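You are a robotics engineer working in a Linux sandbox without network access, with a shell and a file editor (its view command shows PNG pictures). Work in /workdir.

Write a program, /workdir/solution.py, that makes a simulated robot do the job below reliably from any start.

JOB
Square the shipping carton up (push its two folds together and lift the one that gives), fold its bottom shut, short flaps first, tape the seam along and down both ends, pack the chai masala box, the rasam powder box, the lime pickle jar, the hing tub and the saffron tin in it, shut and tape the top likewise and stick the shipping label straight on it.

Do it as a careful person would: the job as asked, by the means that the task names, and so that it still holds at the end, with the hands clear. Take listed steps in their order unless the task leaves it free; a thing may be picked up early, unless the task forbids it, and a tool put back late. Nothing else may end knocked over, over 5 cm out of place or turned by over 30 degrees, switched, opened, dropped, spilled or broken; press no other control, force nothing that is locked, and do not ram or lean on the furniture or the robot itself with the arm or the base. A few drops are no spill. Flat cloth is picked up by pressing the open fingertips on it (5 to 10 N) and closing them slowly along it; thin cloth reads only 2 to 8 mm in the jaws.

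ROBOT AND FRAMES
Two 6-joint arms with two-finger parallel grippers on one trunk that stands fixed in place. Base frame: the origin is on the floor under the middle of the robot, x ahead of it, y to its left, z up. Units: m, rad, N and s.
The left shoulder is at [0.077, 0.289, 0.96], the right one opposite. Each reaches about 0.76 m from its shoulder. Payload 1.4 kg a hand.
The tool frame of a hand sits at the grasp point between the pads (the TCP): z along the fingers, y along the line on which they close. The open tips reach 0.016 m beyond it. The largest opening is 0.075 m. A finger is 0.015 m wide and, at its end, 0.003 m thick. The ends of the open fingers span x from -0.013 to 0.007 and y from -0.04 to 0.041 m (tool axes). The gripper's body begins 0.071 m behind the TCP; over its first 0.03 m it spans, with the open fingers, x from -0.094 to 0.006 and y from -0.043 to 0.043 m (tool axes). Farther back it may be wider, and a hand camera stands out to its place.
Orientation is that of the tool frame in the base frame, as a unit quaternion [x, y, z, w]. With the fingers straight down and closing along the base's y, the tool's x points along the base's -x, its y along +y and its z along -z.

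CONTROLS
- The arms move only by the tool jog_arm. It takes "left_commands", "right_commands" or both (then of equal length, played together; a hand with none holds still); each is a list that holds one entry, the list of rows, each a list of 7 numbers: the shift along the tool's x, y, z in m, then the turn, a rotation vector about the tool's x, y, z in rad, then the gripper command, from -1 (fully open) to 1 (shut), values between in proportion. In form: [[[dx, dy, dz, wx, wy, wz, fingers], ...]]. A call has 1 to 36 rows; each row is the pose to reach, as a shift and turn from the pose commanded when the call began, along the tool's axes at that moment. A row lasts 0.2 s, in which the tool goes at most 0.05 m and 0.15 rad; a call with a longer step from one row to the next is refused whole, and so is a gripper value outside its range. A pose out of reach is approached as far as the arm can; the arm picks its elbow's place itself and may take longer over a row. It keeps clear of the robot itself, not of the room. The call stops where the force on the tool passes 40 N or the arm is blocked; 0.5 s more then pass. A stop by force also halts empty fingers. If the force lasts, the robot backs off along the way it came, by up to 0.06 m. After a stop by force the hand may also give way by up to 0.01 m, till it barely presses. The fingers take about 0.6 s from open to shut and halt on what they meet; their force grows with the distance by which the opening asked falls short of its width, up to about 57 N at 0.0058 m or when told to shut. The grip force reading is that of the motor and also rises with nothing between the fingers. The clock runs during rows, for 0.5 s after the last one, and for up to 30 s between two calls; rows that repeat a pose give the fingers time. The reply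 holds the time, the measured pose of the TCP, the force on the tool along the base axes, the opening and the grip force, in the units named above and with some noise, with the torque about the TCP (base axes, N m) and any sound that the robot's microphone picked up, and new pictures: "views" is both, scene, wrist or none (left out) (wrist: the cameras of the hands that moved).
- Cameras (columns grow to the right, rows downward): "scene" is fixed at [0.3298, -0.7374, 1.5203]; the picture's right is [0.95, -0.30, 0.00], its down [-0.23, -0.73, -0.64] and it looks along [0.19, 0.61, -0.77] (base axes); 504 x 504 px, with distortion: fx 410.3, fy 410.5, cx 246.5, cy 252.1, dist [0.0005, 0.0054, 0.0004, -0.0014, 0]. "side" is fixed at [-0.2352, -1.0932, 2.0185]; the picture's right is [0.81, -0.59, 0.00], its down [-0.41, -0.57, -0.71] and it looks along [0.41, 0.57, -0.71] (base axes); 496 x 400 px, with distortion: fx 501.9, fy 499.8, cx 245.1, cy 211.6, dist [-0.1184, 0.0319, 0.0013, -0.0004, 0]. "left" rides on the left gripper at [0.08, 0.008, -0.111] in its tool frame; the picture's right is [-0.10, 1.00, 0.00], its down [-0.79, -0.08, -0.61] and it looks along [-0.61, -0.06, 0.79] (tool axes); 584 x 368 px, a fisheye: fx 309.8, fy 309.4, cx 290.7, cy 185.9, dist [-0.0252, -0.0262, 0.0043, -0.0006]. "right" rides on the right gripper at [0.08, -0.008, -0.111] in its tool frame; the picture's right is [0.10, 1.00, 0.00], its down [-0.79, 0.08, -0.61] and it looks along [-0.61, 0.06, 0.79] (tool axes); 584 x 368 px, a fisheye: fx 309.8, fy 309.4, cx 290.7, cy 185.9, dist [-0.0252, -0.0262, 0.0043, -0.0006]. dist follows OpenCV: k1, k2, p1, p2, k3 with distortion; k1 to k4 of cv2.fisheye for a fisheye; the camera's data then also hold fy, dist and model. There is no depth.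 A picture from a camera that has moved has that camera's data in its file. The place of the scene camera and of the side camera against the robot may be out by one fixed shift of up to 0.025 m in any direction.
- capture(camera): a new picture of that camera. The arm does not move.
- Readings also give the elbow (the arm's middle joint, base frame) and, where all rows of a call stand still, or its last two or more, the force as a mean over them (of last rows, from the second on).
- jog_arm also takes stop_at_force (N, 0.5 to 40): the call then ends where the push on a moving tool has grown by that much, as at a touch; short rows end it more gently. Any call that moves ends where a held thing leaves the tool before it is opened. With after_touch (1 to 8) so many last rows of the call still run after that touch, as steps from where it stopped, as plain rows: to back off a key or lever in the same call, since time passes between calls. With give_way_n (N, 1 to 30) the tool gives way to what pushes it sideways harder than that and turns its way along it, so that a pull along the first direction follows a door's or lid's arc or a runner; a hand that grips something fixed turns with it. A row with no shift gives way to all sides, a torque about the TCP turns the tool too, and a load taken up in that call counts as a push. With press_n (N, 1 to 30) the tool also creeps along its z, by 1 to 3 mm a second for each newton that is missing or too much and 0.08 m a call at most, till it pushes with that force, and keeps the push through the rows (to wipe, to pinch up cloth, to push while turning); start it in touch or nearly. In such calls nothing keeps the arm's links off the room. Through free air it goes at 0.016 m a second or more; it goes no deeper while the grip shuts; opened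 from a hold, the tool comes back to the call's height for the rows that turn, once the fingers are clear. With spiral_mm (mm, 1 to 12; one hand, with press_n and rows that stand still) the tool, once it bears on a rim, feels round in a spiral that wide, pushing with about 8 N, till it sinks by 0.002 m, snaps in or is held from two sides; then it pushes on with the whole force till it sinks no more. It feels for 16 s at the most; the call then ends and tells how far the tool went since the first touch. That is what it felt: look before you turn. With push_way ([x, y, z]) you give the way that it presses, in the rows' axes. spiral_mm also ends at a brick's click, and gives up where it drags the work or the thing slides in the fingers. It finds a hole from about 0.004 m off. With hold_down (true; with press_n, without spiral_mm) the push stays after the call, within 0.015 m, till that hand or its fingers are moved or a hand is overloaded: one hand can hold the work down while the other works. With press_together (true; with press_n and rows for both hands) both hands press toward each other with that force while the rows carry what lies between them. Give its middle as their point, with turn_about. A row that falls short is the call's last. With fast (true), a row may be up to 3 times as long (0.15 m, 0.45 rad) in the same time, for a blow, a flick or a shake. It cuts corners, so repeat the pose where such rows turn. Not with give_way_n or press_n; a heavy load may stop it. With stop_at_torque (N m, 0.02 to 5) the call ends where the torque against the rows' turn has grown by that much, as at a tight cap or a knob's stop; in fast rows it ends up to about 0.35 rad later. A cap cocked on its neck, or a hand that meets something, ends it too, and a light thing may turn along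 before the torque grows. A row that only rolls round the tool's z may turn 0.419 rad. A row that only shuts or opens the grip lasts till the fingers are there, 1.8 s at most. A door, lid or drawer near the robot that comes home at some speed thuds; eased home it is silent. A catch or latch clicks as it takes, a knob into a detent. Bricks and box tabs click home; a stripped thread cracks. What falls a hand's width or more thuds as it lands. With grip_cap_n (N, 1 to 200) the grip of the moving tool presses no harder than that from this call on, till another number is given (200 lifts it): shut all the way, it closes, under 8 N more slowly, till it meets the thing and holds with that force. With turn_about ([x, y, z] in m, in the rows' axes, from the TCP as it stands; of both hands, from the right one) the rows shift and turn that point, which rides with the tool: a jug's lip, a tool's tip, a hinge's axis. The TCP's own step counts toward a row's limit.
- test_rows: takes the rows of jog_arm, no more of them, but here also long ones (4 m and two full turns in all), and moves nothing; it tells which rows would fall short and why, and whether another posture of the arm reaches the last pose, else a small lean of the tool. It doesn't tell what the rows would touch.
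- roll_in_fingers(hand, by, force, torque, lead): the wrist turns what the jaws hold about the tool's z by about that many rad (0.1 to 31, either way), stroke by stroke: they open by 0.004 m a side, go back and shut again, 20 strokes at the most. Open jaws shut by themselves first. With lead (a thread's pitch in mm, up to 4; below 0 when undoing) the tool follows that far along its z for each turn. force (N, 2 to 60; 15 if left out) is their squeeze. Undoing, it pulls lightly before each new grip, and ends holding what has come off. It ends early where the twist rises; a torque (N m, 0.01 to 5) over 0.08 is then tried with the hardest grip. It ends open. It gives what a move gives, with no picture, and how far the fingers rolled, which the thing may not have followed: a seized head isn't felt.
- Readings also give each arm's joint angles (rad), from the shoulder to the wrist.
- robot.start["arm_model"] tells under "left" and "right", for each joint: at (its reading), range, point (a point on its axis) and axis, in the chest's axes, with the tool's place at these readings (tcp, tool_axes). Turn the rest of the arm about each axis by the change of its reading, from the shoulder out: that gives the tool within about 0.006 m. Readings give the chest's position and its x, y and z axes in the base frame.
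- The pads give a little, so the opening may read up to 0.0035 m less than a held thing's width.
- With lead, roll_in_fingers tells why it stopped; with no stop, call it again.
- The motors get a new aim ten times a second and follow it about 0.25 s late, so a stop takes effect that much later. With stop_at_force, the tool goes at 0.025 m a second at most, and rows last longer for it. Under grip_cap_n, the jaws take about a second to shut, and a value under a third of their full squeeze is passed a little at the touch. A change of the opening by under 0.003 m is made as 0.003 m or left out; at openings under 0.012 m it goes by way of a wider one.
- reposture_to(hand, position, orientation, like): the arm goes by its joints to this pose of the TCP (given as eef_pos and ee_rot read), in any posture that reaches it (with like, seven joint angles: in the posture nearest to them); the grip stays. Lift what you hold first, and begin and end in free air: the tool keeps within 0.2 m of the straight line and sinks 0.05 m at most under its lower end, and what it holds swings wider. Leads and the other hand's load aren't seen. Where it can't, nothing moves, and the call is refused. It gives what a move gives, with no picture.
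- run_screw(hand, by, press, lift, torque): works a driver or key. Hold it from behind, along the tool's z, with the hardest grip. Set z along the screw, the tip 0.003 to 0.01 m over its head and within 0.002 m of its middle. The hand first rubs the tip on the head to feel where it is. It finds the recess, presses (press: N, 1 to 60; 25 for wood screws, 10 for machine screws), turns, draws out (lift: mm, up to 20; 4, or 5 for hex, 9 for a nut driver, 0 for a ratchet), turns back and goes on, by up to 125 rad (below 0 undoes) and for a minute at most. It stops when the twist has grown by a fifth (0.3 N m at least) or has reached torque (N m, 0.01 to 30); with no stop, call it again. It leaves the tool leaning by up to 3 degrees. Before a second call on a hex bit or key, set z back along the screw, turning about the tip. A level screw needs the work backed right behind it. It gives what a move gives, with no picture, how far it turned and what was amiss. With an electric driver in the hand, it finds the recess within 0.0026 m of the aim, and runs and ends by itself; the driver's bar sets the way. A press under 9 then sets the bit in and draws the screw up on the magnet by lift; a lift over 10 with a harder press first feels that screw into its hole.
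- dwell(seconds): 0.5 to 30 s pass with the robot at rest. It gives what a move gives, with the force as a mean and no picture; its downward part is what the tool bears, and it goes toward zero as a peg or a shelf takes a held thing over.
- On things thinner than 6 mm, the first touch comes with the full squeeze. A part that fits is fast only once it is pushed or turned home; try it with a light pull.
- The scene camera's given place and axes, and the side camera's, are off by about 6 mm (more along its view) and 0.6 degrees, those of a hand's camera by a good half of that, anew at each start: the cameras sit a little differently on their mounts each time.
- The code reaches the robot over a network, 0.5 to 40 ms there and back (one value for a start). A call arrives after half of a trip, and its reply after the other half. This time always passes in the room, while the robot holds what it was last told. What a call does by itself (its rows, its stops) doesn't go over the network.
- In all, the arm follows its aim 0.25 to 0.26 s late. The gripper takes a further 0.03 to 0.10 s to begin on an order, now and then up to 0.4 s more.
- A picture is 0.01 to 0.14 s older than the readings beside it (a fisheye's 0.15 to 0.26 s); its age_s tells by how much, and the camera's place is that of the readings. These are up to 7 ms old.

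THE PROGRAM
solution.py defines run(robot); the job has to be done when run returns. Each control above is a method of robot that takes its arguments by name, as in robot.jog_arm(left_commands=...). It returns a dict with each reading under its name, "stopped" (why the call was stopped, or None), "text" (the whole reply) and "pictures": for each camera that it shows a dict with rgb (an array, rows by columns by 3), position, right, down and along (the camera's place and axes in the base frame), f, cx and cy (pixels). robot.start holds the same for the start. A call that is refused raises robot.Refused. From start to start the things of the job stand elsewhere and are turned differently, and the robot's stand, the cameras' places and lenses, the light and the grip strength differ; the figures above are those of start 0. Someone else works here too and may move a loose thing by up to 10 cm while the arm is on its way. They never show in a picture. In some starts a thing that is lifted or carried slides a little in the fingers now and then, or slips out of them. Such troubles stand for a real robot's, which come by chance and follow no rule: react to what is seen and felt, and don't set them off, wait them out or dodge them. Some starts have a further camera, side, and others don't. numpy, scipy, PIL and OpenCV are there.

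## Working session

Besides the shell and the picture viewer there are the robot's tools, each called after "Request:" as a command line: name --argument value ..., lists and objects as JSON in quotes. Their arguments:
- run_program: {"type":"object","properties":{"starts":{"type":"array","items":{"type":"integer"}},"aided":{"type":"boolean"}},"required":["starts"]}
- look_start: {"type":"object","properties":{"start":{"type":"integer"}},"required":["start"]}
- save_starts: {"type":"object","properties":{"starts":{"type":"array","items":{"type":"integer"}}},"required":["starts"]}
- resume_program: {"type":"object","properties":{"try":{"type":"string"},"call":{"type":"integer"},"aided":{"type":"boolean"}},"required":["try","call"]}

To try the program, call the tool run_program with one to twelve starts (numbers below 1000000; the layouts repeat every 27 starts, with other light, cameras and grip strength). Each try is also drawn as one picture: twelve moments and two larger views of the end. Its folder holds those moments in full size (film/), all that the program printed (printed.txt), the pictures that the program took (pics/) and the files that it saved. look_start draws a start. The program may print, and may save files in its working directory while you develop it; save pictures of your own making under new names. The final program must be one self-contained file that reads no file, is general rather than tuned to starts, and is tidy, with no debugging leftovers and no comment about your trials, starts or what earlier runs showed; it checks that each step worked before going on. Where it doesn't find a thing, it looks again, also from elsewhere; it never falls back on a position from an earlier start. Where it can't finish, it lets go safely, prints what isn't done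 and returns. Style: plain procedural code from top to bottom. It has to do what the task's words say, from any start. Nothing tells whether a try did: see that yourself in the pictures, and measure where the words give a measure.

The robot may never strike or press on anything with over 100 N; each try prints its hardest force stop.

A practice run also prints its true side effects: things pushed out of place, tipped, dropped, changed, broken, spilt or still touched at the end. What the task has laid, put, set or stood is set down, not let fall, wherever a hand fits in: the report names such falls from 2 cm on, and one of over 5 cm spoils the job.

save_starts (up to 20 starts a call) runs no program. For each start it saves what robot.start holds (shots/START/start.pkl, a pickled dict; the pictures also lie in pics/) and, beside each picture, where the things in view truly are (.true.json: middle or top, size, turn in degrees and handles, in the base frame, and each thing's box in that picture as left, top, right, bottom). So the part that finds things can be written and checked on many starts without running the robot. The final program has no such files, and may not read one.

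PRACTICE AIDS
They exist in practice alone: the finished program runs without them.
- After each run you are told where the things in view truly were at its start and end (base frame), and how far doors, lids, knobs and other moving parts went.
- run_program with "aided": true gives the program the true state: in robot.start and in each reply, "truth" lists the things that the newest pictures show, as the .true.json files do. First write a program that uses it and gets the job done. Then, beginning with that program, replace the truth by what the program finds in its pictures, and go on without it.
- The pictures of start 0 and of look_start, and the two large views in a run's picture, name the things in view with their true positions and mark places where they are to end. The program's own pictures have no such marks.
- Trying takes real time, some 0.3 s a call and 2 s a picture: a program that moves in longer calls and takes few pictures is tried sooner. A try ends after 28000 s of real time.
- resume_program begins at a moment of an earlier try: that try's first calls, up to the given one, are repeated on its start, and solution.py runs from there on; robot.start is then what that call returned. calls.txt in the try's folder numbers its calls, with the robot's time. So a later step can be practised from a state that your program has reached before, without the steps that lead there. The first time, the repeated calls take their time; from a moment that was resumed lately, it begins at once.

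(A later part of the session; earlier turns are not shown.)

```bash
cd /workdir; cat src/vision.py src/handling.py
```

```text
from space import *
from scipy.ndimage import map_coordinates
from scipy.optimize import least_squares

LONG, WIDE, FLAP, CARD = 0.24, 0.17, 0.085, 0.004


def snap(name):
    """A new picture, with the balls of the white arm links (18) and of what the right hand holds, which hide things."""
    G.r = {**G.r, **G.robot.capture(camera=name)}
    arms = {h: np.column_stack(whole(h, joints(h))) for h in HANDS}
    return dict(view(name), arms=np.vstack([arms['left'][-9:], arms['right'][-9:], arms['right'][-12 - len(G.held['right']):-12]]))


def unhidden(cam):
    """One where a picture is not covered by the arms, else zero."""
    mask = np.ones(cam['rgb'].shape[:2], np.float32)
    for ball in cam.get('arms', ()):
        ray = ball[:3] - cam['p']
        if ray @ cam['R'][:, 2] > ball[3] + 0.03:
            rim = drum(0, 0, ball[3] * 1.1, 0, 0) @ frame(ray, cam['R'][:, 1]).T
            cv2.fillConvexPoly(mask, cv2.convexHull(np.clip(project(cam, ball[:3] + rim), -3e3, 3e3).astype(np.int32)), 0)
    return mask


def cuboid(x0, x1, y0, y1, z0, z1):
    return np.array([(x, y, z) for x in (x0, x1) for y in (y0, y1) for z in (z0, z1)])


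def drum(x, y, r, z0, z1):
    return np.array([(x + r * math.cos(a), y + r * math.sin(a), z) for a in np.arange(16) * math.pi / 8 for z in (z0, z1)])


def placed(x, P):
    """Points of a thing that stands on the table at x = (x, y, turn)."""
    return V(x[0], x[1], TABLE) + np.asarray(P) @ rot(Z, x[2]).T


def learn_cast(cam):
    """The camera's colour cast, taken from the grey table top."""
    P = np.array([[x, y, TABLE] for x in np.arange(0.34, 0.8, 0.01) for y in np.arange(-0.7, 0.36, 0.01)])
    px = project(cam, P)
    im = cv2.GaussianBlur(cam['rgb'].astype(np.float32), (0, 0), 1.5)
    px = px[in_view(cam, px, 5)].astype(int)
    c = np.log(im[px[:, 1], px[:, 0]] + 4)
    d = np.stack([c[:, 0] - c[:, 1], c[:, 2] - c[:, 1]], 1)[(c[:, 1] > math.log(80)) & (c[:, 1] < math.log(195))]
    d = d[(d[:, 0] - d[:, 1] < 0.33) & (np.abs(d) < 0.25).all(1)]
    m = np.median(d, 0)
    m = np.median(d[np.abs(d - m).max(1) < 0.05], 0)
    G.cast[cam['name']] = np.exp(-V(m[0], 0, m[1])).astype(np.float32)


def in_view(cam, px, border):
    H, W = cam['rgb'].shape[:2]
    return (px[..., 0] > border) & (px[..., 0] < W - 1 - border) & (px[..., 1] > border) & (px[..., 1] < H - 1 - border)


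def brown(cam):
    """Adds white-balanced colour maps to a view; returns red minus blue, which is about zero on the table."""
    if 'brown' not in cam:
        im = cv2.GaussianBlur(cam['rgb'].astype(np.float32), (0, 0), 0.7) * G.cast[cam['name']]
        lg = np.log(im + 4)
        cam.update(im=im, brown=im[..., 0] - im[..., 2], rb=lg[..., 0] - lg[..., 2], rg=lg[..., 0] - lg[..., 1])
    return cam['brown']


def is_card(rb, rg):
    return (rb > 0.32) & (rb < 0.9) & (rg > 0.09) & (rg < 0.36) & (rg < 0.62 * rb)


def sample(img, px):
    return map_coordinates(img, [px[..., 1], px[..., 0]], order=1, mode='nearest')


def flat_edges(m=(0.136, 0.132, 0.003, 0.003)):
    """Outline of the flat carton's upper face: points, edge directions, outward directions (x to the top, y to the left fold)."""
    lo, sh, g1, g2 = m
    def z(y):
        return 0.0139 - max(0.0, y - 0.035) * 0.035
    segs = []
    for s in (-1, 1):
        segs += [((s * lo, -0.205 + g1), (s * lo, 0.035 - g1), s * X), ((s * sh, 0.035 + g2), (s * sh, 0.205 - g2), s * X),
                 ((s * 0.053, -0.205 + g1), (s * lo, -0.205 + g1), -Y), ((s * 0.05, 0.205 - g2), (s * sh, 0.205 - g2), Y)]
    segs += [((-0.049, -0.205), (0.049, -0.205), -Y), ((-0.045, 0.205), (0.045, 0.205), Y)]
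    P, D, N = [], [], []
    for (a, b, n), k in zip(segs, [14, 10, 6, 6] * 2 + [6, 6]):
        a, b = V(*a, z(a[1])), V(*b, z(b[1]))
        for t in (np.arange(k) + 0.5) / k:
            P.append(a + (b - a) * t)
            D.append(unit(b - a))
            N.append(n)
    return np.array(P), np.array(D), np.array(N)


def find_edges(cam, P, D, N, reach):
    """Searches across each projected edge for the step from card to something else."""
    f = brown(cam)
    px = project(cam, P)
    t = project(cam, P + D * 0.002) - px
    n = np.stack([t[:, 1], -t[:, 0]], 1) / (np.linalg.norm(t, axis=1, keepdims=True) + 1e-9)
    n *= np.sign(((project(cam, P + N * 0.002) - px) * n).sum(1) + 1e-12)[:, None]
    s = np.arange(-reach - 4, reach + 4.01, 0.5)
    Q = px[:, None] + n[:, None] * s[None, :, None]
    v = sample(f, Q)
    g = v[:, :-4] - v[:, 4:]
    k = np.arange(8, len(s) - 8)
    inner, outer = Q[:, k - 6], Q[:, k + 8]
    rb, rg = sample(cam['rb'], inner), sample(cam['rg'], inner)
    card = is_card(rb, rg)
    score = g[:, k - 2] * card * (1 - 0.4 * np.abs(s[k]) / (reach + 1))
    best = score.argmax(1)
    i, j = np.arange(len(P)), k[best] - 2
    a, b, c = g[i, j - 1], g[i, j], g[i, j + 1]
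    off = s[k[best]] + 0.25 * np.clip((a - c) / np.minimum(a - 2 * b + c, -1e-6), -2, 2)
    hit = px + n * off[:, None]
    inside = sample(f, hit - n * 3)
    far = sample(cam['im'][..., 1], hit + n * 7)
    ok = (score[i, best] > 0.2 * inside) & (inside > 18) & (far > 0.42 * sample(cam['im'][..., 1], hit - n * 3))
    ok &= in_view(cam, hit, 4) & (((P - cam['p']) @ cam['R'][:, 2]) > 0.02)
    return ok, hit, n


def ground(x0, x1, y0, y1, z, cell):
    xs, ys = np.arange(x0, x1, cell), np.arange(y0, y1, cell)
    return np.stack([*np.meshgrid(xs, ys, indexing='ij'), np.full((len(xs), len(ys)), z)], -1)


def find_flat(cams):
    """Place (x, y, turn) of the flat carton from whole pictures, or None."""
    P = ground(0.1, 0.95, -0.7, 0.3, TABLE + 0.012, 0.005)
    vote = np.zeros(P.shape[:2], np.float32)
    for cam in cams:
        brown(cam)
        px = project(cam, P)
        rb, rg, g = sample(cam['rb'], px), sample(cam['rg'], px), sample(cam['im'][..., 1], px)
        vote += in_view(cam, px, 2) * (g > 60) * (is_card(rb, rg) * 1.0 - (np.abs(rb) < 0.15) * (g < 200))
    k = np.arange(-56, 57) * 0.005
    a, b = np.meshgrid(k, k, indexing='ij')
    best = (0, None)
    for t in np.radians(np.arange(-90, 90, 2)):
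        u, v = np.abs(a * math.cos(t) + b * math.sin(t)), np.abs(b * math.cos(t) - a * math.sin(t))
        inner, outer = (u < 0.134) & (v < 0.204), (u < 0.164) & (v < 0.234)
        score = cv2.filter2D(vote, -1, (inner * 2.0 - outer).astype(np.float32) / outer.sum(), borderType=cv2.BORDER_CONSTANT)
        i = np.unravel_index(score.argmax(), score.shape)
        if score[i] > best[0]:
            best = (score[i], V(*P[i][:2], t))
    return best[1] if best[0] > 0.35 * len(cams) else None


def slot_side(cam):
    """Positive if a sighting of the flat carton has the dark slots between the flaps on the side where the model has them."""
    def dark(y):
        P = np.array([[[s * u, y + d, 0.012] for d in np.arange(-0.01, 0.0101, 0.001)] for s in (-1, 1) for u in np.linspace(0.062, 0.122, 7)])
        px = project(dict(cam, p=cam['seen'][0], R=cam['seen'][1]), P)
        g, ok = sample(cam['im'][..., 1], px), is_card(sample(cam['rb'], px), sample(cam['rg'], px)) & in_view(cam, px, 2)
        return ((1 - g.min(1) / np.median(g, 1)) * (ok[:, 0] & ok[:, -1])).sum()
    return dark(0.035) - dark(-0.035)


def nudged(cam, x):
    return dict(cam, p=cam['p'] + x[:3], R=turned(x[3:6]) @ cam['R'])


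def sight_flat(cam, flat, reaches=(36, 28, 18, 10, 5, 3)):
    """The camera's place in the flat carton's frame, with the root of its information matrix, or None."""
    brown(cam)
    P, D, N = flat_edges()
    A = rot(Z, flat[2])
    cam, x = dict(cam, p=A.T @ (cam['p'] - V(*flat[:2], TABLE)), R=A.T @ cam['R']), np.zeros(6)
    for reach in reaches:
        ok, hit, n = find_edges(nudged(cam, x), P, D, N, reach)
        if ok.sum() < 25:
            return None
        fit = least_squares(lambda x: np.r_[((project(nudged(cam, x), P[ok]) - hit[ok]) * n[ok]).sum(1), x * reach / V(.2, .2, .2, 1, 1, 1)],
                            x, loss='cauchy', f_scale=max(0.4, reach / 8), max_nfev=12)
        x = fit.x
    good = np.abs(fit.fun[:-6]) < 1.0
    if good.sum() < 40 or good.mean() < 0.75:
        return None
    cam = nudged(cam, x)
    keep = np.nonzero(ok)[0][good]
    J = np.stack([((project(nudged(cam, e * 1e-5), P[keep]) - project(cam, P[keep])) * n[keep]).sum(1) / 1e-5 for e in np.eye(6)], 1)
    cov = np.linalg.inv(J.T @ J + np.eye(6)) * 1.5 ** 2 + np.diag(V(.0008, .0008, .0008, .002, .002, .002) ** 2)
    return cam['p'], cam['R'], np.linalg.cholesky(np.linalg.inv(cov)).T


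def finger_tip(cams):
    """Picture place of the shut fingertips; only the gripper is dark in all of a hand's pictures."""
    g = np.percentile([c['rgb'][110:200, 250:335].astype(np.float32).mean(2) for c in cams], 70, axis=0)
    g = cv2.resize(g, None, fx=4, fy=4, interpolation=cv2.INTER_LINEAR)
    body = g < (np.median(g[300:, 140:200]) + np.median(g[:60])) / 2
    n, lab = cv2.connectedComponents(body.astype(np.uint8))
    body = lab == np.bincount(lab[-1][lab[-1] > 0]).argmax()
    top = int(np.argmax(body.sum(1) >= 16))
    return V(250 + (np.nonzero(body[top + 6:top + 18])[1].mean() + 0.5) / 4 - 0.5, 110 + top / 4 - 0.5)


def adjust(shots, tips, flat):
    """Fits both arms' unknowns and the carton's place to the hand cameras' sightings of the flat carton."""
    def misfit(x):
        A, c = rot(Z, x[46]), V(x[44], x[45], TABLE)
        out = []
        for i, h in enumerate(HANDS):
            arm = x[22 * i:22 * i + 22]
            sag_of = np.r_[0, arm[6:10], 0]
            for s in shots:
                if s['name'] == h and s['seen']:
                    p, R = eye(h, *place_of(h, s['q'] + arm[:6] + sag_of * s['weight'] - BACKLASH * s['way'], arm), arm)
                    out.append(s['seen'][2] @ np.r_[A.T @ (p - c) - s['seen'][0], cv2.Rodrigues(A.T @ R @ s['seen'][1].T)[0].ravel()])
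            p, R = eye(h, np.zeros(3), np.eye(3), arm)
            out.append((project(dict(tips[h][0], p=p, R=R), V(0.0055, 0, 0.016)) - tips[h][1]) / 1.0)
            out.append((arm - ARM_MEAN) / ARM_SPREAD)
            out.append((place_of(h, usual[h] + arm[:6] + sag_of * load[h], arm)[0] - fk(h, usual[h])[0]) / 0.005)
        return np.concatenate(out)
    usual = {h: ik(h, root(h) * V(1, 0.5, 0) + V(0.36, 0, 0.85), lean(0, 15))[0] for h in HANDS}
    load = {h: weight(h, usual[h]) for h in HANDS}
    for s in shots:
        s['weight'] = weight(s['name'], s['q'])
    fit = least_squares(misfit, np.r_[G.arm['left'], G.arm['right'], flat], loss='soft_l1', f_scale=2.0, x_scale=np.r_[ARM_SPREAD, ARM_SPREAD, .01, .01, .02], max_nfev=10)
    G.arm = {'left': fit.x[:22], 'right': fit.x[22:44]}
    for s in shots:
        s['p'], s['R'] = eye(s['name'], *place_of(s['name'], s['q'] + unseen(s['name'], s['q'], s['way'], G.arm[s['name']])))
    return fit.x[44:], math.sqrt((fit.fun ** 2).mean())
from scene import *

# The gun's roller, and balls that cover the gun.
ROLLER = V(0.1415, -0.0505, 0)
GUN_BALLS = np.array([(x, -0.019, 0, 0.017) for x in (-0.14, -0.11, -0.08, -0.05, -0.02)] +
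                     [(0.039 + 0.028 * math.cos(a), 0.008 + 0.028 * math.sin(a), z, 0.026) for a in np.arange(6) * math.pi / 3 for z in (-0.006, 0.006)] +
                     [(0.1415, -0.0505, z, 0.012) for z in (-0.018, 0, 0.018)] + [(0.105, -0.03, z, 0.018) for z in (-0.012, 0.012)])


def grip_for(width):
    return max(-1.0, 1 - width / 0.0375)


def grip_height(name, tilt):
    """How high above its foot one of the goods is held; the boxes by their very top, so that the hand's camera clears the carton's flaps."""
    return GOODS[name][2] - (0.003 if tilt <= 30 and not GOODS[name][3] else 0.012)


def good_pose(name, x, turn, tilt, back=0.0):
    """The left hand's pose for holding one of the goods, or backed off from there."""
    R = lean(turn, tilt)
    return placed(x, Z * grip_height(name, tilt)) + unit(Z - R[:, 2] / 2) * back, R


def grasps(name, x, tilts, narrow=False):
    """Ways to take one of the goods at x, the easiest first: (merit, heading, tilt, width)."""
    a, b, _, is_round, _ = GOODS[name]
    ways = [(t, a) for t in range(-150, 91, 15)] if is_round else [(math.degrees(x[2]) + 90 * k, (b, a)[k % 2]) for k in range(0, 4, 2 if narrow else 1)]
    rated = [(merit('left', [good_pose(name, x, turn, tilt, back) for back in (0, 0.028, 0.055)], ('table',), (name,), min(0.075, width + 0.022))
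              - 0.008 * (width > b) - 1e-4 * i - 2e-5 * abs((turn - heading('left', x) + 180) % 360 - 180), turn, tilt, width) for turn, width in ways for i, tilt in enumerate(tilts)]
    return sorted((e for e in rated if e[0] > 0), reverse=True)


def good_balls(name, x, turn, tilt):
    """Balls, in the tool's frame, that cover one of the goods once it is taken at x."""
    a, b, high, _, _ = GOODS[name]
    (p, R), r = good_pose(name, x, turn, tilt), min(b, high) / 2
    return np.array([(*((placed(x, V(along, 0, z)) - p) @ R), b / 2) for along in ((b - a) / 2, (a - b) / 2) for z in (r, high - r)])


def pick(name, choose):
    """Takes one of the goods by the grasp that choose(place) gives; returns that grasp, or None where it gives none."""
    confirmed = False
    for _ in range(6):
        x = G.at[name]
        grasp = choose(x)
        if grasp is None:
            return None
        _, turn, tilt, width = grasp
        travel({'left': good_pose(name, x, turn, tilt, 0.055)}, grip=grip_for(width + 0.024))
        settle('left')
        seen = fit_good([snap(n) for n in ('left', *G.watchers)], name, x, [x[2]])
        if seen is not None and np.linalg.norm((seen - x) * (1, 1, 0.05)) < 0.018:
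            twist = 0.0 if GOODS[name][3] else (seen[2] - x[2]) * 0.6
            x, turn = V(*seen[:2], x[2] + twist), turn + math.degrees(twist)
            note(name, x)
            G.spy.thing(name)  # dev
        elif not confirmed:
            confirmed = np.linalg.norm((find(name) - x)[:2]) < 0.008
            continue
        confirmed = False
        go({'left': [good_pose(name, x, turn, tilt, back) for back in (0.045, 0)]}, step=0.012)
        settle('left')
        if lag('left')[2] < 0.008:
            fingers('left', 1.0, grip_cap_n=25)
            go({'left': [(aim('left')[0] + Z * 0.02, aim('left')[1])]}, step=0.012)
            log('   gripped', name, G.r['left_width'], width)  # dev
            if abs(G.r['left_width'] - width + 0.001) < 0.005:
                del G.blocks[name]
                G.held['left'], G.load['left'] = good_balls(name, x, turn, tilt), (0.1, np.zeros(3))
                G.carried = (name, x[2] - deg(turn), tilt, width)
                return G.carried
            go({'left': [good_pose(name, x, turn, tilt)]}, step=0.012)
        fingers('left', grip_for(width + 0.024), grip_cap_n=200)
        go({'left': [good_pose(name, x, turn, tilt, 0.06)]}, step=0.02)
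        find(name)
    raise Trouble(f'the {name} could not be picked up')


def lower(p, R):
    """Lowers what the left hand holds until it stands; returns how far short of that something stops it."""
    for up in (0.04, 0.012, -0.003):
        if up < 0 and lag('left')[2] < 0.008:
            settle('left')
        go({'left': [(p + Z * up, R)] * (1 + (up < 0))}, step=0.012 if up > 0 else 0.006)
        if lag('left')[2] > (0.02 if up > 0 else 0.013):
            return up + lag('left')[2]
    return 0.0


def put(way, out):
    """Carries what the left hand holds along a way that ends where it is to stand, lets go and leaves by another.

    Where something stops it short of that, it is lifted and lowered again a little to one side."""
    name, twist, tilt, width = G.carried
    p, R = way[-1]
    back, short = unit(R[:, 0] * (1, 1, 0)), 0.0
    travel({'left': way[0]})
    settle('left')
    go({'left': way[:-1]}, step=0.015)
    for shift in (0 * Z, 0.008 * back, 0.008 * (back + R[:, 1]), 0.008 * (back - R[:, 1]), -0.008 * back, 0 * Z):
        if short:
            G.bias['left'] = np.zeros(6)
            go({'left': [(p + shift + Z * (short + 0.02), R)] * 2}, step=0.015)
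        short = lower(p + shift, R)
        log('   put', name, G.r['left_width'], (lag('left') * 1000).round(), round(short * 1000))  # dev
        if not short:
            break
    if short > 0.02:
        go({'left': way[-2::-1]}, step=0.02)
        raise Trouble(f'the {name} does not go down to its place')
    kept, foot = G.r['left_width'] > width - 0.008, pose('left')[0] - R @ lean(0, tilt).T @ Z * grip_height(name, tilt)
    unload('left')
    G.carried = None
    fingers('left', grip_for(width + 0.012), grip_cap_n=200)
    go({'left': [(p + shift + Z * 0.025, R)] + out}, step=0.02)
    note(name, V(*foot[:2], math.atan2(-R[0, 1], R[1, 1]) + twist))
    G.spy.thing(name)  # dev
    return kept


def bring(name, choose, ways):
    """Takes one of the goods and puts it down by ways(), anew if it slips; returns whether there was a grasp for that."""
    for _ in range(4):
        if not pick(name, choose):
            return False
        try:
            if put(*ways()):
                return True
        except Slipped:
            G.carried = None
            p, R = aim('left')
            go({'left': [(p + Z * 0.03, R, 0.0)]}, grip_cap_n=200)
        find(name)
    raise Trouble(f'the {name} keeps slipping')


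def in_the_way(place, high, margin):
    """Whether a thing at some place would be near the room that the work on the carton needs."""
    return gaps(G.needed[:, :3], G.needed[:, 3], [block((*place[:2], TABLE + high / 2), 0, (0.05, 0.05, high))]).min(initial=1) < margin


def free_places(name):
    """Places on the left of the table, clear of the work, where one of the goods could stand; the roomiest first."""
    P = ground(G.table[0] + 0.045, 0.64, 0.1, min(G.table[1] - 0.045, 0.36), TABLE + 0.03, 0.02).reshape(-1, 3)
    gap = gaps(P, 0.03, [b for n, b in G.blocks.items() if n not in ('table', name)])
    order = np.argsort(0.05 * np.linalg.norm(P[:, :2] - (0.45, 0.26), axis=1) - np.minimum(gap, 0.06))
    return [P[i, :2] for i in order if gap[i] > 0.015 and not in_the_way(P[i], GOODS[name][2], 0.016)]


def park(name, tilts=()):
    """Sets one of the goods aside, where it can later be taken with one of some tilts. Returns whether there was a way."""
    def choose(x):
        for grasp in grasps(name, x, (20, 10, 30, 0, 40, 50, 56, 61, 66))[:6]:
            for place in free_places(name)[:25]:
                for turn in heading('left', place) + V(0, -30, 30, -60, 60, -90, 90):
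                    G.aside = (V(*place, x[2] + deg(turn - grasp[1])), turn)
                    poses = [good_pose(name, G.aside[0], turn, grasp[2], back) for back in (0, 0.055)]
                    if merit('left', poses, ('table',), (name,), grasp[3] + 0.02) > 0.01 and (not tilts or grasps(name, G.aside[0], tilts, True)):
                        return grasp
        return None
    return bring(name, choose, lambda: way_down(*G.aside))


def way_down(x, turn):
    """The left hand's ways for standing what it holds on the table, and for leaving it."""
    name, _, tilt, _ = G.carried
    p, R = good_pose(name, x, turn, tilt)
    return [(p + Z * 0.04, R), (p, R)], [good_pose(name, x, turn, tilt, 0.06)]


def set_aside():
    if G.carried:
        place = free_places(G.carried[0])[0]
        put(*way_down(V(*place, 0), heading('left', place)))


def gun_grasp(tilt, flipped):
    """The right hand's pose on the handle in the gun's frame; flipped, its camera is toward the nose."""
    return V(-0.052, -0.019, -0.003), rot(Y, -deg(tilt)) @ DOWN @ rot(Z, math.pi * flipped)


WORK_GRASP = gun_grasp(30, True)


def on_gun(x, grasp, up=0.0):
    return placed(x, grasp[0] + Z * (0.029 + up)), rot(Z, x[2]) @ grasp[1]


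def gun_ease(x, grasp):
    return merit('right', [on_gun(x, grasp, up) for up in (0, 0.07)], ('table',), ('gun', 'handle', 'carton'), 0.05)


def carry_gun(grasp):
    p, R = G.grasp = grasp
    G.load['right'], G.point['right'] = (0.36, R.T @ (V(0.02, -0.005, 0) - p)), R.T @ (ROLLER - p)
    G.held['right'] = np.column_stack([(GUN_BALLS[:, :3] - p) @ R, GUN_BALLS[:, 3]])


def take_gun(choose):
    """Takes the gun by the grasp that choose(place) gives; returns whether it gave one."""
    for _ in range(6):
        x = G.at['gun']
        grasp = choose(x)
        if grasp is None:
            return False
        travel({'right': on_gun(x, grasp, 0.07)}, grip=-0.4)
        settle('right')
        seen, pure, full = match([snap(n) for n in ('right', *G.watchers)], gun_shape, x, (0.006, 0.006, 0.06), 0.03)
        log('   gun at hover', (seen - x).round(3), pure, full)  # dev
        if pure < 0.8 or full < 0.4 or np.linalg.norm((seen - x) * (1, 1, 0.1)) > 0.025:
            find('gun')
            continue
        note('gun', seen)
        G.spy.thing('gun')  # dev
        go({'right': [on_gun(seen, grasp, up) for up in (0.05, 0)]}, step=0.015)
        settle('right')
        if lag('right')[2] < 0.008:
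            fingers('right', 1.0)
            log('   gripped gun', G.r['right_width'], G.r['right_grasp_force'])  # dev
            if abs(G.r['right_width'] - 0.0215) < 0.004:
                del G.blocks['gun'], G.blocks['handle']
                carry_gun(grasp)
                go({'right': [on_gun(seen, grasp, 0.03)] * 2}, step=0.01)
                return True
            fingers('right', -0.4)
        go({'right': [on_gun(seen, grasp, 0.07)]})
        find('gun')
    raise Trouble('the tape gun could not be picked up')


def lay_gun(x):
    travel({'right': on_gun(x, G.grasp, 0.03)}, pace=0.08)
    settle('right')
    go({'right': [on_gun(x, G.grasp, 0.004)]}, step=0.01)
    unload('right')
    go({'right': [on_gun(x, G.grasp)] * 2})
    fingers('right', -0.4)
    go({'right': [on_gun(x, G.grasp, 0.07)]})
    note('gun', x)
    G.spy.thing('gun')  # dev


def with_gun(work):
    """Does some work with the gun, and anew when the gun slips out of the hand."""
    for _ in range(4):
        try:
            return work()
        except Slipped:
            p, R = aim('right')
            go({'right': [(p, R, -0.4, 0 * Z), (p + Z * 0.05, R)]})
            find('gun')
    raise Trouble('the tape gun keeps slipping')


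def move_gun(goal):
    """Lays the gun elsewhere; returns where it was."""
    def choose(x):
        places.append(x)
        ways = [gun_grasp(tilt, flipped) for flipped in (False, True) for tilt in (15, 25, 5, 35, 45)]
        return max(ways, key=lambda g: min(gun_ease(x, g), gun_ease(goal, g)))
    places = []
    with_gun(lambda: take_gun(choose) and lay_gun(goal))
    return places[0]


def fetch_gun():
    """Takes the gun as it is held for taping."""
    for _ in range(3):
        if take_gun(lambda x: WORK_GRASP if gun_ease(x, WORK_GRASP) > 0 else None):
            return
        move_gun(G.rack)
    raise Trouble('the tape gun lies out of reach')
```

```bash
cd /workdir; cat src/things.py src/scene.py src/job.py
```

```text
from calib import *
from scipy.optimize import minimize

# Least and greatest hue (degrees) and saturation of the colours that things are told by.
HUES = {'red': (-14, 9, 0.3, 1), 'orange': (10, 23, 0.55, 1), 'tape': (20, 38, 0.53, 1), 'card': (24, 41, 0.27, 0.9), 'yellow': (41, 58, 0.6, 1),
        'cream': (42, 62, 0.22, 0.55), 'lime': (75, 124, 0.25, 1), 'green': (128, 168, 0.27, 1)}
# Length, breadth, height, whether it is round, and colours.
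GOODS = {'hing tub': (0.04, 0.04, 0.062, True, 'yellow red'), 'saffron tin': (0.046, 0.046, 0.036, True, 'red'),
         'lime pickle jar': (0.052, 0.052, 0.07, True, 'lime cream'), 'chai masala box': (0.056, 0.034, 0.075, False, 'green'),
         'rasam powder box': (0.056, 0.034, 0.075, False, 'orange')}


def colours(cam):
    """A picture's pixels by colour."""
    if 'colours' not in cam:
        brown(cam)
        hue, sat, val = cv2.split(cv2.cvtColor(cam['im'] / 255, cv2.COLOR_RGB2HSV))
        hue = (hue + 40) % 360 - 40
        px = project(cam, ground(0.34, 0.72, -0.7, 0.34, TABLE, 0.006))
        px = px[in_view(cam, px, 2)].astype(int)
        s, v = sat[px[:, 1], px[:, 0]], val[px[:, 1], px[:, 0]]
        v = v[(s < 0.09) & (v > 0.33)]
        if len(v) > 600:
            G.level[cam['name']] = np.percentile(v, 60)
        level = G.level.get(cam['name'], 0.55)
        C = {name: (hue > a) & (hue < b) & (sat > c) & (sat <= d) & (val > 0.3 * level) for name, (a, b, c, d) in HUES.items()}
        C['red'] &= (val > 0.65 * level) | (sat > 0.7)
        C['white'] = (sat < 0.25) & (val > min(1.35 * level, 0.92))
        C['paper'] = C['white'] | ((sat > 0.08) & (sat < 0.27) & (hue > 20) & (hue < 65) & (val > 1.05 * level))
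        C['table'] = (sat < 0.12) & (val > 0.65 * level) & ~C['paper']
        C['drab'] = C['table'] | ((sat < 0.27) & (hue > 5) & (hue < 45) & (val > 0.6 * level) & ~C['white'])
        C['dark'] = (sat < 0.35) & (val < 0.6 * level)
        cam['colours'] = C
    return cam['colours']


def votes(cam, kind):
    """Where a picture speaks for a thing (1) and against it (-1); kind is 'its colours / colours that cannot hide it'."""
    if kind not in cam:
        C = colours(cam)
        yes, no = (sum((C[name] for name in names.split()), np.zeros(cam['rgb'].shape[:2], np.float32)) > 0 for names in kind.split('/'))
        cam[kind] = cv2.GaussianBlur((yes.astype(np.float32) - (no & ~yes)) * unhidden(cam), (0, 0), 0.8)
    return cam[kind]


def sweep(cams, stamp, turns, area, avoid=()):
    """The place in an area at which some points [(kind, x, y, z)] of a thing best match the pictures."""
    cell, rim = 0.005, 0.005 * math.ceil(max(math.hypot(x, y) for _, x, y, _ in stamp) / 0.005 + 1)
    maps = {}
    for kind, z in {(e[0], e[3]) for e in stamp}:
        P = ground(area[0] - rim, area[1] + rim, area[2] - rim, area[3] + rim, TABLE + z, cell)
        maps[kind, z] = 0
        for cam in cams:
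            px = project(cam, P)
            maps[kind, z] += sample(votes(cam, kind), px) * (in_view(cam, px, 2) & ((P - cam['p']) @ cam['R'][:, 2] > 0))
    k = round(rim / cell)
    P = P[k:-k, k:-k]
    free = np.ones(P.shape[:2])
    for x, y, r in avoid:
        free *= np.hypot(P[..., 0] - x, P[..., 1] - y) > r
    best = (-np.inf, None)
    for t in np.radians(turns):
        total = 0
        for kind, x, y, z in stamp:
            i, j = k + np.round(rot(Z, t)[:2, :2] @ V(x, y) / cell).astype(int)
            total = total + maps[kind, z][i:i + P.shape[0], j:j + P.shape[1]]
        total = cv2.GaussianBlur(total * free / len(stamp), (0, 0), 1.0) - 100 * (1 - free)
        i = np.unravel_index(total.argmax(), total.shape)
        if total[i] > best[0]:
            best = (total[i], V(*P[i][:2], t))
    return best[1]


def windows(cams, parts, margin):
    """For each picture that shows the parts, the votes round them at a scale that suits their size."""
    out = []
    for cam in cams:
        P = np.vstack([np.vstack(lumps) for lumps in parts.values()])
        if ((P - cam['p']) @ cam['R'][:, 2]).max() < 0.03:
            continue
        px, H, W = project(cam, P), *cam['rgb'].shape[:2]
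        pad = margin * cam['f'][0] / np.linalg.norm(P.mean(0) - cam['p']) + 2
        lo, hi = np.maximum(px.min(0) - pad, 0).astype(int), np.minimum(px.max(0) + pad, (W, H)).astype(int)
        if (hi - lo).min() > 4:
            k = int(np.clip(400 / (hi - lo).max(), 1, 4))
            out.append((cam, lo, k, {kind: cv2.resize(votes(cam, kind)[lo[1]:hi[1], lo[0]:hi[0]], None, fx=k, fy=k) for kind in parts}))
    return out


def outlines(window, parts):
    """For each kind, a window's votes and the mask of the convex lumps of that kind."""
    cam, lo, k, crops = window
    for kind, lumps in parts.items():
        px = np.clip(((project(cam, np.vstack(lumps)) - lo + 0.5) * k - 0.5) * 16, -3e5, 3e5).astype(np.int32)
        mask, i = np.zeros(crops[kind].shape, np.uint8), 0
        for lump in lumps:
            cv2.fillConvexPoly(mask, cv2.convexHull(px[i:i + len(lump)]), 1, cv2.LINE_8, 4)
            i += len(lump)
        yield crops[kind], mask


def match(cams, shape, x, steps, margin=0.04):
    """Moves a shape's unknowns x till its outline best matches the pictures.

    shape(x) gives {kind: [points of a convex lump]}. Returns x, the share of the votes inside the outline that
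    speak for it, and the share of the outline that they fill in the best picture."""
    x, steps = np.array(x, float), np.array(steps, float)
    for scale in (1.0, 0.3):
        wins = windows(cams, shape(x), margin)
        if not wins:
            return x, 0.0, 0.0

        def lack(d):
            parts = shape(x + d * steps)
            return 2.0 * d @ d - sum(cv2.mean(crop, mask)[0] * cv2.countNonZero(mask) / w[2] ** 2 for w in wins for crop, mask in outlines(w, parts))
        simplex = np.vstack([np.zeros(len(x)), np.eye(len(x)) * scale]) - scale / (len(x) + 1)
        x = x + steps * minimize(lack, simplex[0], method='Nelder-Mead', options=dict(initial_simplex=simplex, xatol=0.03, fatol=1e9, maxfev=70 * len(x))).x
    tally = np.array([sum(V(np.maximum(crop[mask > 0], 0).sum(), np.abs(crop[mask > 0]).sum(), mask.sum()) for crop, mask in outlines(w, shape(x))) / w[2] ** 2 for w in wins])
    return x, tally[:, 0].sum() / (tally[:, 1].sum() + 1), (tally[:, 0] / (tally[:, 2] + 30)).max()


def good_shape(name):
    a, b, high, is_round, hues = GOODS[name]
    body = drum(0, 0, a / 2, 0, high) if is_round else cuboid(-a / 2, a / 2, -b / 2, b / 2, 0, high)
    return lambda x: {hues + ' / drab': [placed(x, body)]}


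def fit_good(cams, name, x, turns):
    """Place (x, y, turn) of one of the goods near x, starting from each of some turns; None if it is not there."""
    fits = [match(cams, good_shape(name), (*x[:2], t), (0.008, 0.008, 0.0 if GOODS[name][3] else 0.16 * len(turns)), 0.02) for t in turns]
    x, pure, full = max(fits, key=lambda e: e[1] + e[2])
    log('   found', name, x.round(4), round(pure, 2), round(full, 2))  # dev
    return x if pure > 0.65 and full > 0.4 else None


def find_good(cams, name):
    """Place (x, y, turn) of one of the goods, or None."""
    _, _, high, is_round, hues = GOODS[name]
    kind = hues + ' / drab'
    own = hues.split()[0] + ' / drab red yellow'
    stamp = [(kind, x, y, high * 0.5) for x, y in ((0.012, 0), (-0.012, 0), (0, 0.012), (0, -0.012))] + [(kind, 0, 0, high * 0.9), (kind, 0, 0, high * 0.1)]
    stamp += [(own, 0, 0, high * (0.95 if 'lime' in own else 0.2))] * 4
    avoid = [(*G.at[n][:2], 0.03) for n in GOODS if n != name and n in G.at]
    avoid += [(*placed(G.at['gun'], V(x, -0.01, 0))[:2], 0.06) for x in (-0.12, -0.05, 0.04) if 'gun' in G.at]
    return fit_good(cams, name, sweep(cams, stamp, [0], (0.2, 0.85, -0.35, 0.46), avoid), [0] if is_round else [0, 1.05, 2.1])


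# The tape gun's roll, its hub and its handle, in its frame: x to its nose, y to the top of its roll, z up as it lies.
ROLL, HUB, HANDLE = drum(0.039, 0.008, 0.054, -0.024, 0.024), drum(0.039, 0.008, 0.038, 0.024, 0.026), cuboid(-0.1535, -0.025, -0.029, -0.009, -0.016, 0.016)


def gun_shape(x):
    return {'tape red / table': [placed(x, ROLL + Z * 0.029)], 'red / table card': [placed(x, lump + Z * 0.029) for lump in (HUB, HANDLE)]}


def find_gun(cams, area=(0.3, 0.8, -0.8, -0.3)):
    """Place (x, y, turn) of the tape gun as it lies on its side, or None."""
    stamp = [('red / table card', x, -0.019, 0.04) for x in (-0.14, -0.11, -0.08, -0.05)] + [('red / table card', 0.039, 0.008, 0.055)] * 2
    stamp += [('tape / table', 0.039 + 0.046 * math.cos(a), 0.008 + 0.046 * math.sin(a), 0.052) for a in (0, 1.6, 3.1, 4.7)]
    x, pure, full = match(cams, gun_shape, sweep(cams, stamp, range(-180, 180, 6), area), (0.006, 0.006, 0.06), 0.02)
    log('   found gun', x.round(4), round(pure, 2), round(full, 2))  # dev
    return x if pure > 0.8 and full > 0.4 else None


def find_label(cams, area=(0.35, 0.85, -0.15, 0.4)):
    """Middle and heading (from its free end into the feeder) of the label, or None."""
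    stamp = [('white /', x, y, 0.075) for x in (-0.048, -0.024, 0, 0.024, 0.048) for y in (-0.03, 0.03)]
    stamp += [('/ white', x, y, 0.075) for x in (-0.048, -0.024, 0, 0.024, 0.048) for y in (-0.05, 0.05)]
    stamp += [('dark / white', 0.072, y, 0.075) for y in (-0.03, 0, 0.03)] + [('/ white', -0.07, y, 0.075) for y in (-0.03, 0, 0.03)]

    def shape(x):
        return {'white / table': [placed(x, cuboid(-0.057, 0.057, -0.038, 0.038, 0.075, 0.075))]}
    avoid = [(*placed(G.at['leaflet'], V(x, y, 0))[:2], 0.09) for x in (0.05, 0.15) for y in np.linspace(-0.18, 0.18, 7)]
    x, pure, full = match(cams, shape, sweep(cams, stamp, range(-90, 90, 6), area, avoid), (0.005, 0.005, 0.08), 0.02)
    log('   found label', x.round(4), round(pure, 2), round(full, 2))  # dev
    return x if pure > 0.55 and full > 0.4 else None


def find_leaflet(cams):
    """Middle of the leaflet's front edge on the table, and the way it leans back."""
    stamp = [('paper / table', 0.02, y, 0.027) for y in np.linspace(-0.19, 0.19, 7)] + [('table / paper', -0.015, y, 0) for y in np.linspace(-0.19, 0.19, 7)]
    stamp += [('table / paper', 0.02, y, 0.027) for y in (-0.23, 0.23)]
    return sweep(cams, stamp, range(-24, 25, 2), (0.6, 0.95, -0.5, 0.1))


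def find_edge(cams, axis, lo, hi, along):
    """Where along an axis (0 or 1), between lo and hi, the table top ends."""
    u, v = np.meshgrid(np.arange(min(lo, hi) - 0.016, max(lo, hi) + 0.016, 0.002), np.arange(*along, 0.01), indexing='ij')
    P = np.stack([*((u, v), (v, u))[axis], np.full(u.shape, TABLE)], -1)
    step = 0
    for cam in cams:
        px = project(cam, P)
        top = sample(votes(cam, 'table /'), px)[::int(np.sign(hi - lo))]
        seen = (in_view(cam, px, 2) & ((P - cam['p']) @ cam['R'][:, 2] > 0))[::int(np.sign(hi - lo))]
        step = step + sum(((top[8 + k:len(top) - 8 + k] - top[8 - k:len(top) - 8 - k]) * (seen[16:] & seen[:-16])).sum(1) for k in (2, 4, 8))
    return u[::int(np.sign(hi - lo)), 0][8 + step.argmax()]
from carton import *

# Poses (place, heading, tilt, roll) from which the hands look over the table, and shifts of them for a second and third look.
OVERVIEW = {'left': [(0.43, 0.1, 0.97, -60, 10, -100), (0.27, 0.11, 0.97, -50, 20, -50), (0.48, 0.25, 0.95, -50, 10, 10)],
            'right': [(0.48, -0.53, 1.0, -50, 40, -100), (0.22, -0.64, 0.97, -20, 20, -10), (0.46, -0.27, 1.04, -40, 30, 10)]}
ELSEWHERE = (V(0, 0, 0), V(0.04, -0.03, 0.01), V(0.02, 0.04, -0.02))


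def note(name, x):
    """Records where a thing stands on the table, also as an obstacle."""
    G.at[name] = x
    if name in GOODS:
        a, b, high, is_round, _ = GOODS[name]
        G.blocks[name] = block(placed(x, Z * high / 2), x[2], (a - 0.004 * is_round, b - 0.004 * is_round, high))
    elif name == 'gun':
        G.blocks['gun'] = block(placed(x, V(0.07, 0, 0.029)), x[2], (0.17, 0.125, 0.058))
        G.blocks['handle'] = block(placed(x, V(-0.085, -0.019, 0.023)), x[2], (0.14, 0.022, 0.046))
    elif name == 'label':
        G.blocks['feeder'] = block(placed(x, V(0.026, 0, 0.0375)), x[2], (0.12, 0.118, 0.075))
        G.blocks['label'] = block(placed(x, Z * 0.073), x[2], (0.114, 0.076, 0.004))
    elif name == 'leaflet':
        A = rot(Z, x[2]) @ rot(Y, -math.atan2(0.265, 0.193))
        G.blocks['leaflet'] = (placed(x, V(0, 0, 0)) + A @ V(0.164, 0, -0.03), A, V(0.164, 0.22, 0.035))


def overview(hands, attempt):
    cams = []
    for i in range(3):
        travel({h: (V(*OVERVIEW[h][i][:3]) + ELSEWHERE[attempt], lean(*OVERVIEW[h][i][3:])) for h in hands}, grip=-1.0, hold=2)
        cams += [snap(h) for h in hands]
    return cams + [snap(name) for name in G.watchers]


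def spot_thing(cams, name):
    return find_gun(cams) if name == 'gun' else find_label(cams) if name == 'label' else find_good(cams, name)


def find(name, first=0):
    """Looks the table over for a thing, and again from elsewhere."""
    for attempt in range(first, len(ELSEWHERE)):
        x = spot_thing(overview(['right' if name == 'gun' else 'left'], attempt), name)
        if x is not None:
            note(name, x)
            return x
    raise Trouble(f'the {name} is not to be seen')


def recheck(names):
    """Looks anew for those of some goods that the last look showed to be gone from their places."""
    for name in names:
        parts = good_shape(name)(G.at[name])
        said = np.concatenate([[0]] + [crop[mask > 0] / w[2] ** 2 for w in windows(G.cams, parts, 0.0) for crop, mask in outlines(w, parts)])
        if said.sum() < -20:
            log('   gone', name, said.sum(), np.abs(said).sum())  # dev
            find(name)


def furnish(front, left, right):
    G.table = (front, left, right)
    G.blocks['wall'] = block((0.5, left + 0.11, 1), 0, (2, 0.1, 2))
    G.blocks['table'] = block(((front + 1) / 2, (left + right) / 2, TABLE - 0.04), 0, (1 - front, left - right, 0.08))


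def survey():
    """Finds the table's edges and everything on it."""
    G.blocks.update(wall=block((0.5, 0.46, 1), 0, (2, 0.1, 2)), stand=block((0, 0, 0.68), 0, (0.32, 0.9, 0.41)), mast=block((-0.02, 0, 1.2), 0, (0.1, 0.1, 0.7)))
    cams = overview(HANDS, 0)
    furnish(find_edge(cams, 0, 0.22, 0.40, (-0.72, 0.32)), find_edge(cams, 1, 0.52, 0.3, (0.36, 0.8)), find_edge(cams, 1, -0.95, -0.65, (0.36, 0.8)))
    note('leaflet', find_leaflet(cams))
    for name in ('gun', *GOODS, 'label'):
        x = spot_thing(cams, name)
        note(name, find(name, 1) if x is None else x)
        G.spy.thing(name)  # dev
from pack import *


def work_zone(work):
    """The room that the standing carton and the left hand need round a place."""
    c = V(*work, TABLE + 2 * RIM)
    poses = [clamp_pose('left', V(work[0] + dx, work[1], TABLE + z), 0.0, turn, 0.03) for dx, z, turn in ((-0.026, 0.1, 0), (0.035, 0.087, 85))]
    poses += [end_pose((c, deg(turn)), 0, 0.03) for turn in (0, 25, 48)]
    return room_for(poses, np.array([spot((c, deg(turn)), v, u, -0.07) for turn in (-5, 10, 25, 40, 52) for v in np.linspace(-0.085, 0.085, 5) for u in np.linspace(-0.12, 0.12, 7)]))


def choose_places():
    """Where the carton is opened, where its bottom is shut and where it is packed, clear of the label feeder, and where the gun waits."""
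    def clear(zone, enough):
        return min(enough, gaps(zone[:, :3], zone[:, 3], [G.blocks['feeder'], G.blocks['label']]).min())

    def rack_ease(x):
        return min(gun_ease(x, WORK_GRASP), gun_ease(x, gun_grasp(15, False)), x[1] - G.table[2] - 0.08, G.bench[1] - 0.335 - x[1])
    benches = [V(max(x, G.table[0] + 0.115), y) for y in np.arange(-0.22, -0.321, -0.02) for x in (0.47, 0.445, 0.42)]
    G.bench = max(benches, key=lambda place: clear(opening(V(*place, 0))[1], 0.018))
    works = [V(max(x, G.table[0] + 0.105), y) for y in np.arange(-0.14, -0.181, -0.01) for x in (0.44, 0.425, 0.41)]
    G.work = max(works, key=lambda place: clear(work_zone(place), 0.005))
    nearer = [V(max(x, G.table[0] + 0.105), y) for y in np.arange(-0.115, -0.176, -0.01) for x in (0.428, 0.412)]
    G.packing = max(nearer, key=lambda place: clear(work_zone(place), 0.008))
    log('   clear', clear(opening(V(*G.bench, 0))[1], 1), clear(work_zone(G.work), 1))  # dev
    G.rack = max((V(x, y, deg(turn)) for y in (-0.61, -0.63, -0.59, -0.65, -0.67) for x in (0.46, 0.43) for turn in (30, 25)), key=rack_ease)
    log('   places', G.bench, G.work, G.packing, G.rack, np.round(G.table, 3))  # dev


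def prepare():
    """Calibrates, looks round, and clears the gun and the goods out of the way."""
    G.flat = calibrate()
    G.blocks['carton'] = block((*G.flat[:2], TABLE + 0.007), G.flat[2], (0.272, 0.41, 0.014))
    survey()
    choose_places()
    G.home = move_gun(G.rack)
    clear_away(np.vstack([work_zone(G.work), work_zone(G.packing)]))


def shut_bottom():
    crease_short()
    fold_short()
    fold_far()
    fold_near()


def shut_top():
    see_box(*HANDS)
    fold_short()
    fold_far()
    fold_near()


def tidy():
    if G.home is not None:
        move_gun(G.home)
    travel(LOOKOUT, grip=-1.0)


STEPS = [('clearing the table', prepare), ('squaring the carton up', square_up), ('standing it up', stand_up), ('folding its bottom shut', shut_bottom),
         ('taping the bottom', seal), ('turning it over', flip), ('packing', pack), ('folding its top shut', shut_top),
         ('taping the top', seal), ('sticking the label on', stick_label), ('putting the tape gun back', tidy)]


def let_go():
    """Ends all pushing, sets down what the hands carry, puts the gun back and draws the hands clear."""
    def leave(h):
        p, R = aim(h)
        grip = G.grip[h] if G.load[h] else min(G.grip[h], 0.0)
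        go({h: [(p, R, grip, 0 * Z), (p, R), (p + Z * 0.04 - R[:, 2] * 0.02, R)]}, step=0.012)
    for step in (lambda: leave('right'), lambda: leave('left'), lambda: G.load['right'] and lay_gun(G.rack), set_aside, tidy):
        try:
            step()
        except Exception as trouble:
            print(f'While letting go: {trouble}.')


def run(robot):
    begin(robot)
    for i, (name, step) in enumerate(STEPS):
        try:
            step()
        except Exception as trouble:
            print(f'Stopped while {name}: {trouble}. Not done: {", ".join(name for name, _ in STEPS[i:])}.')
            let_go()
            return
    print('The carton is packed, taped and labelled.')
```

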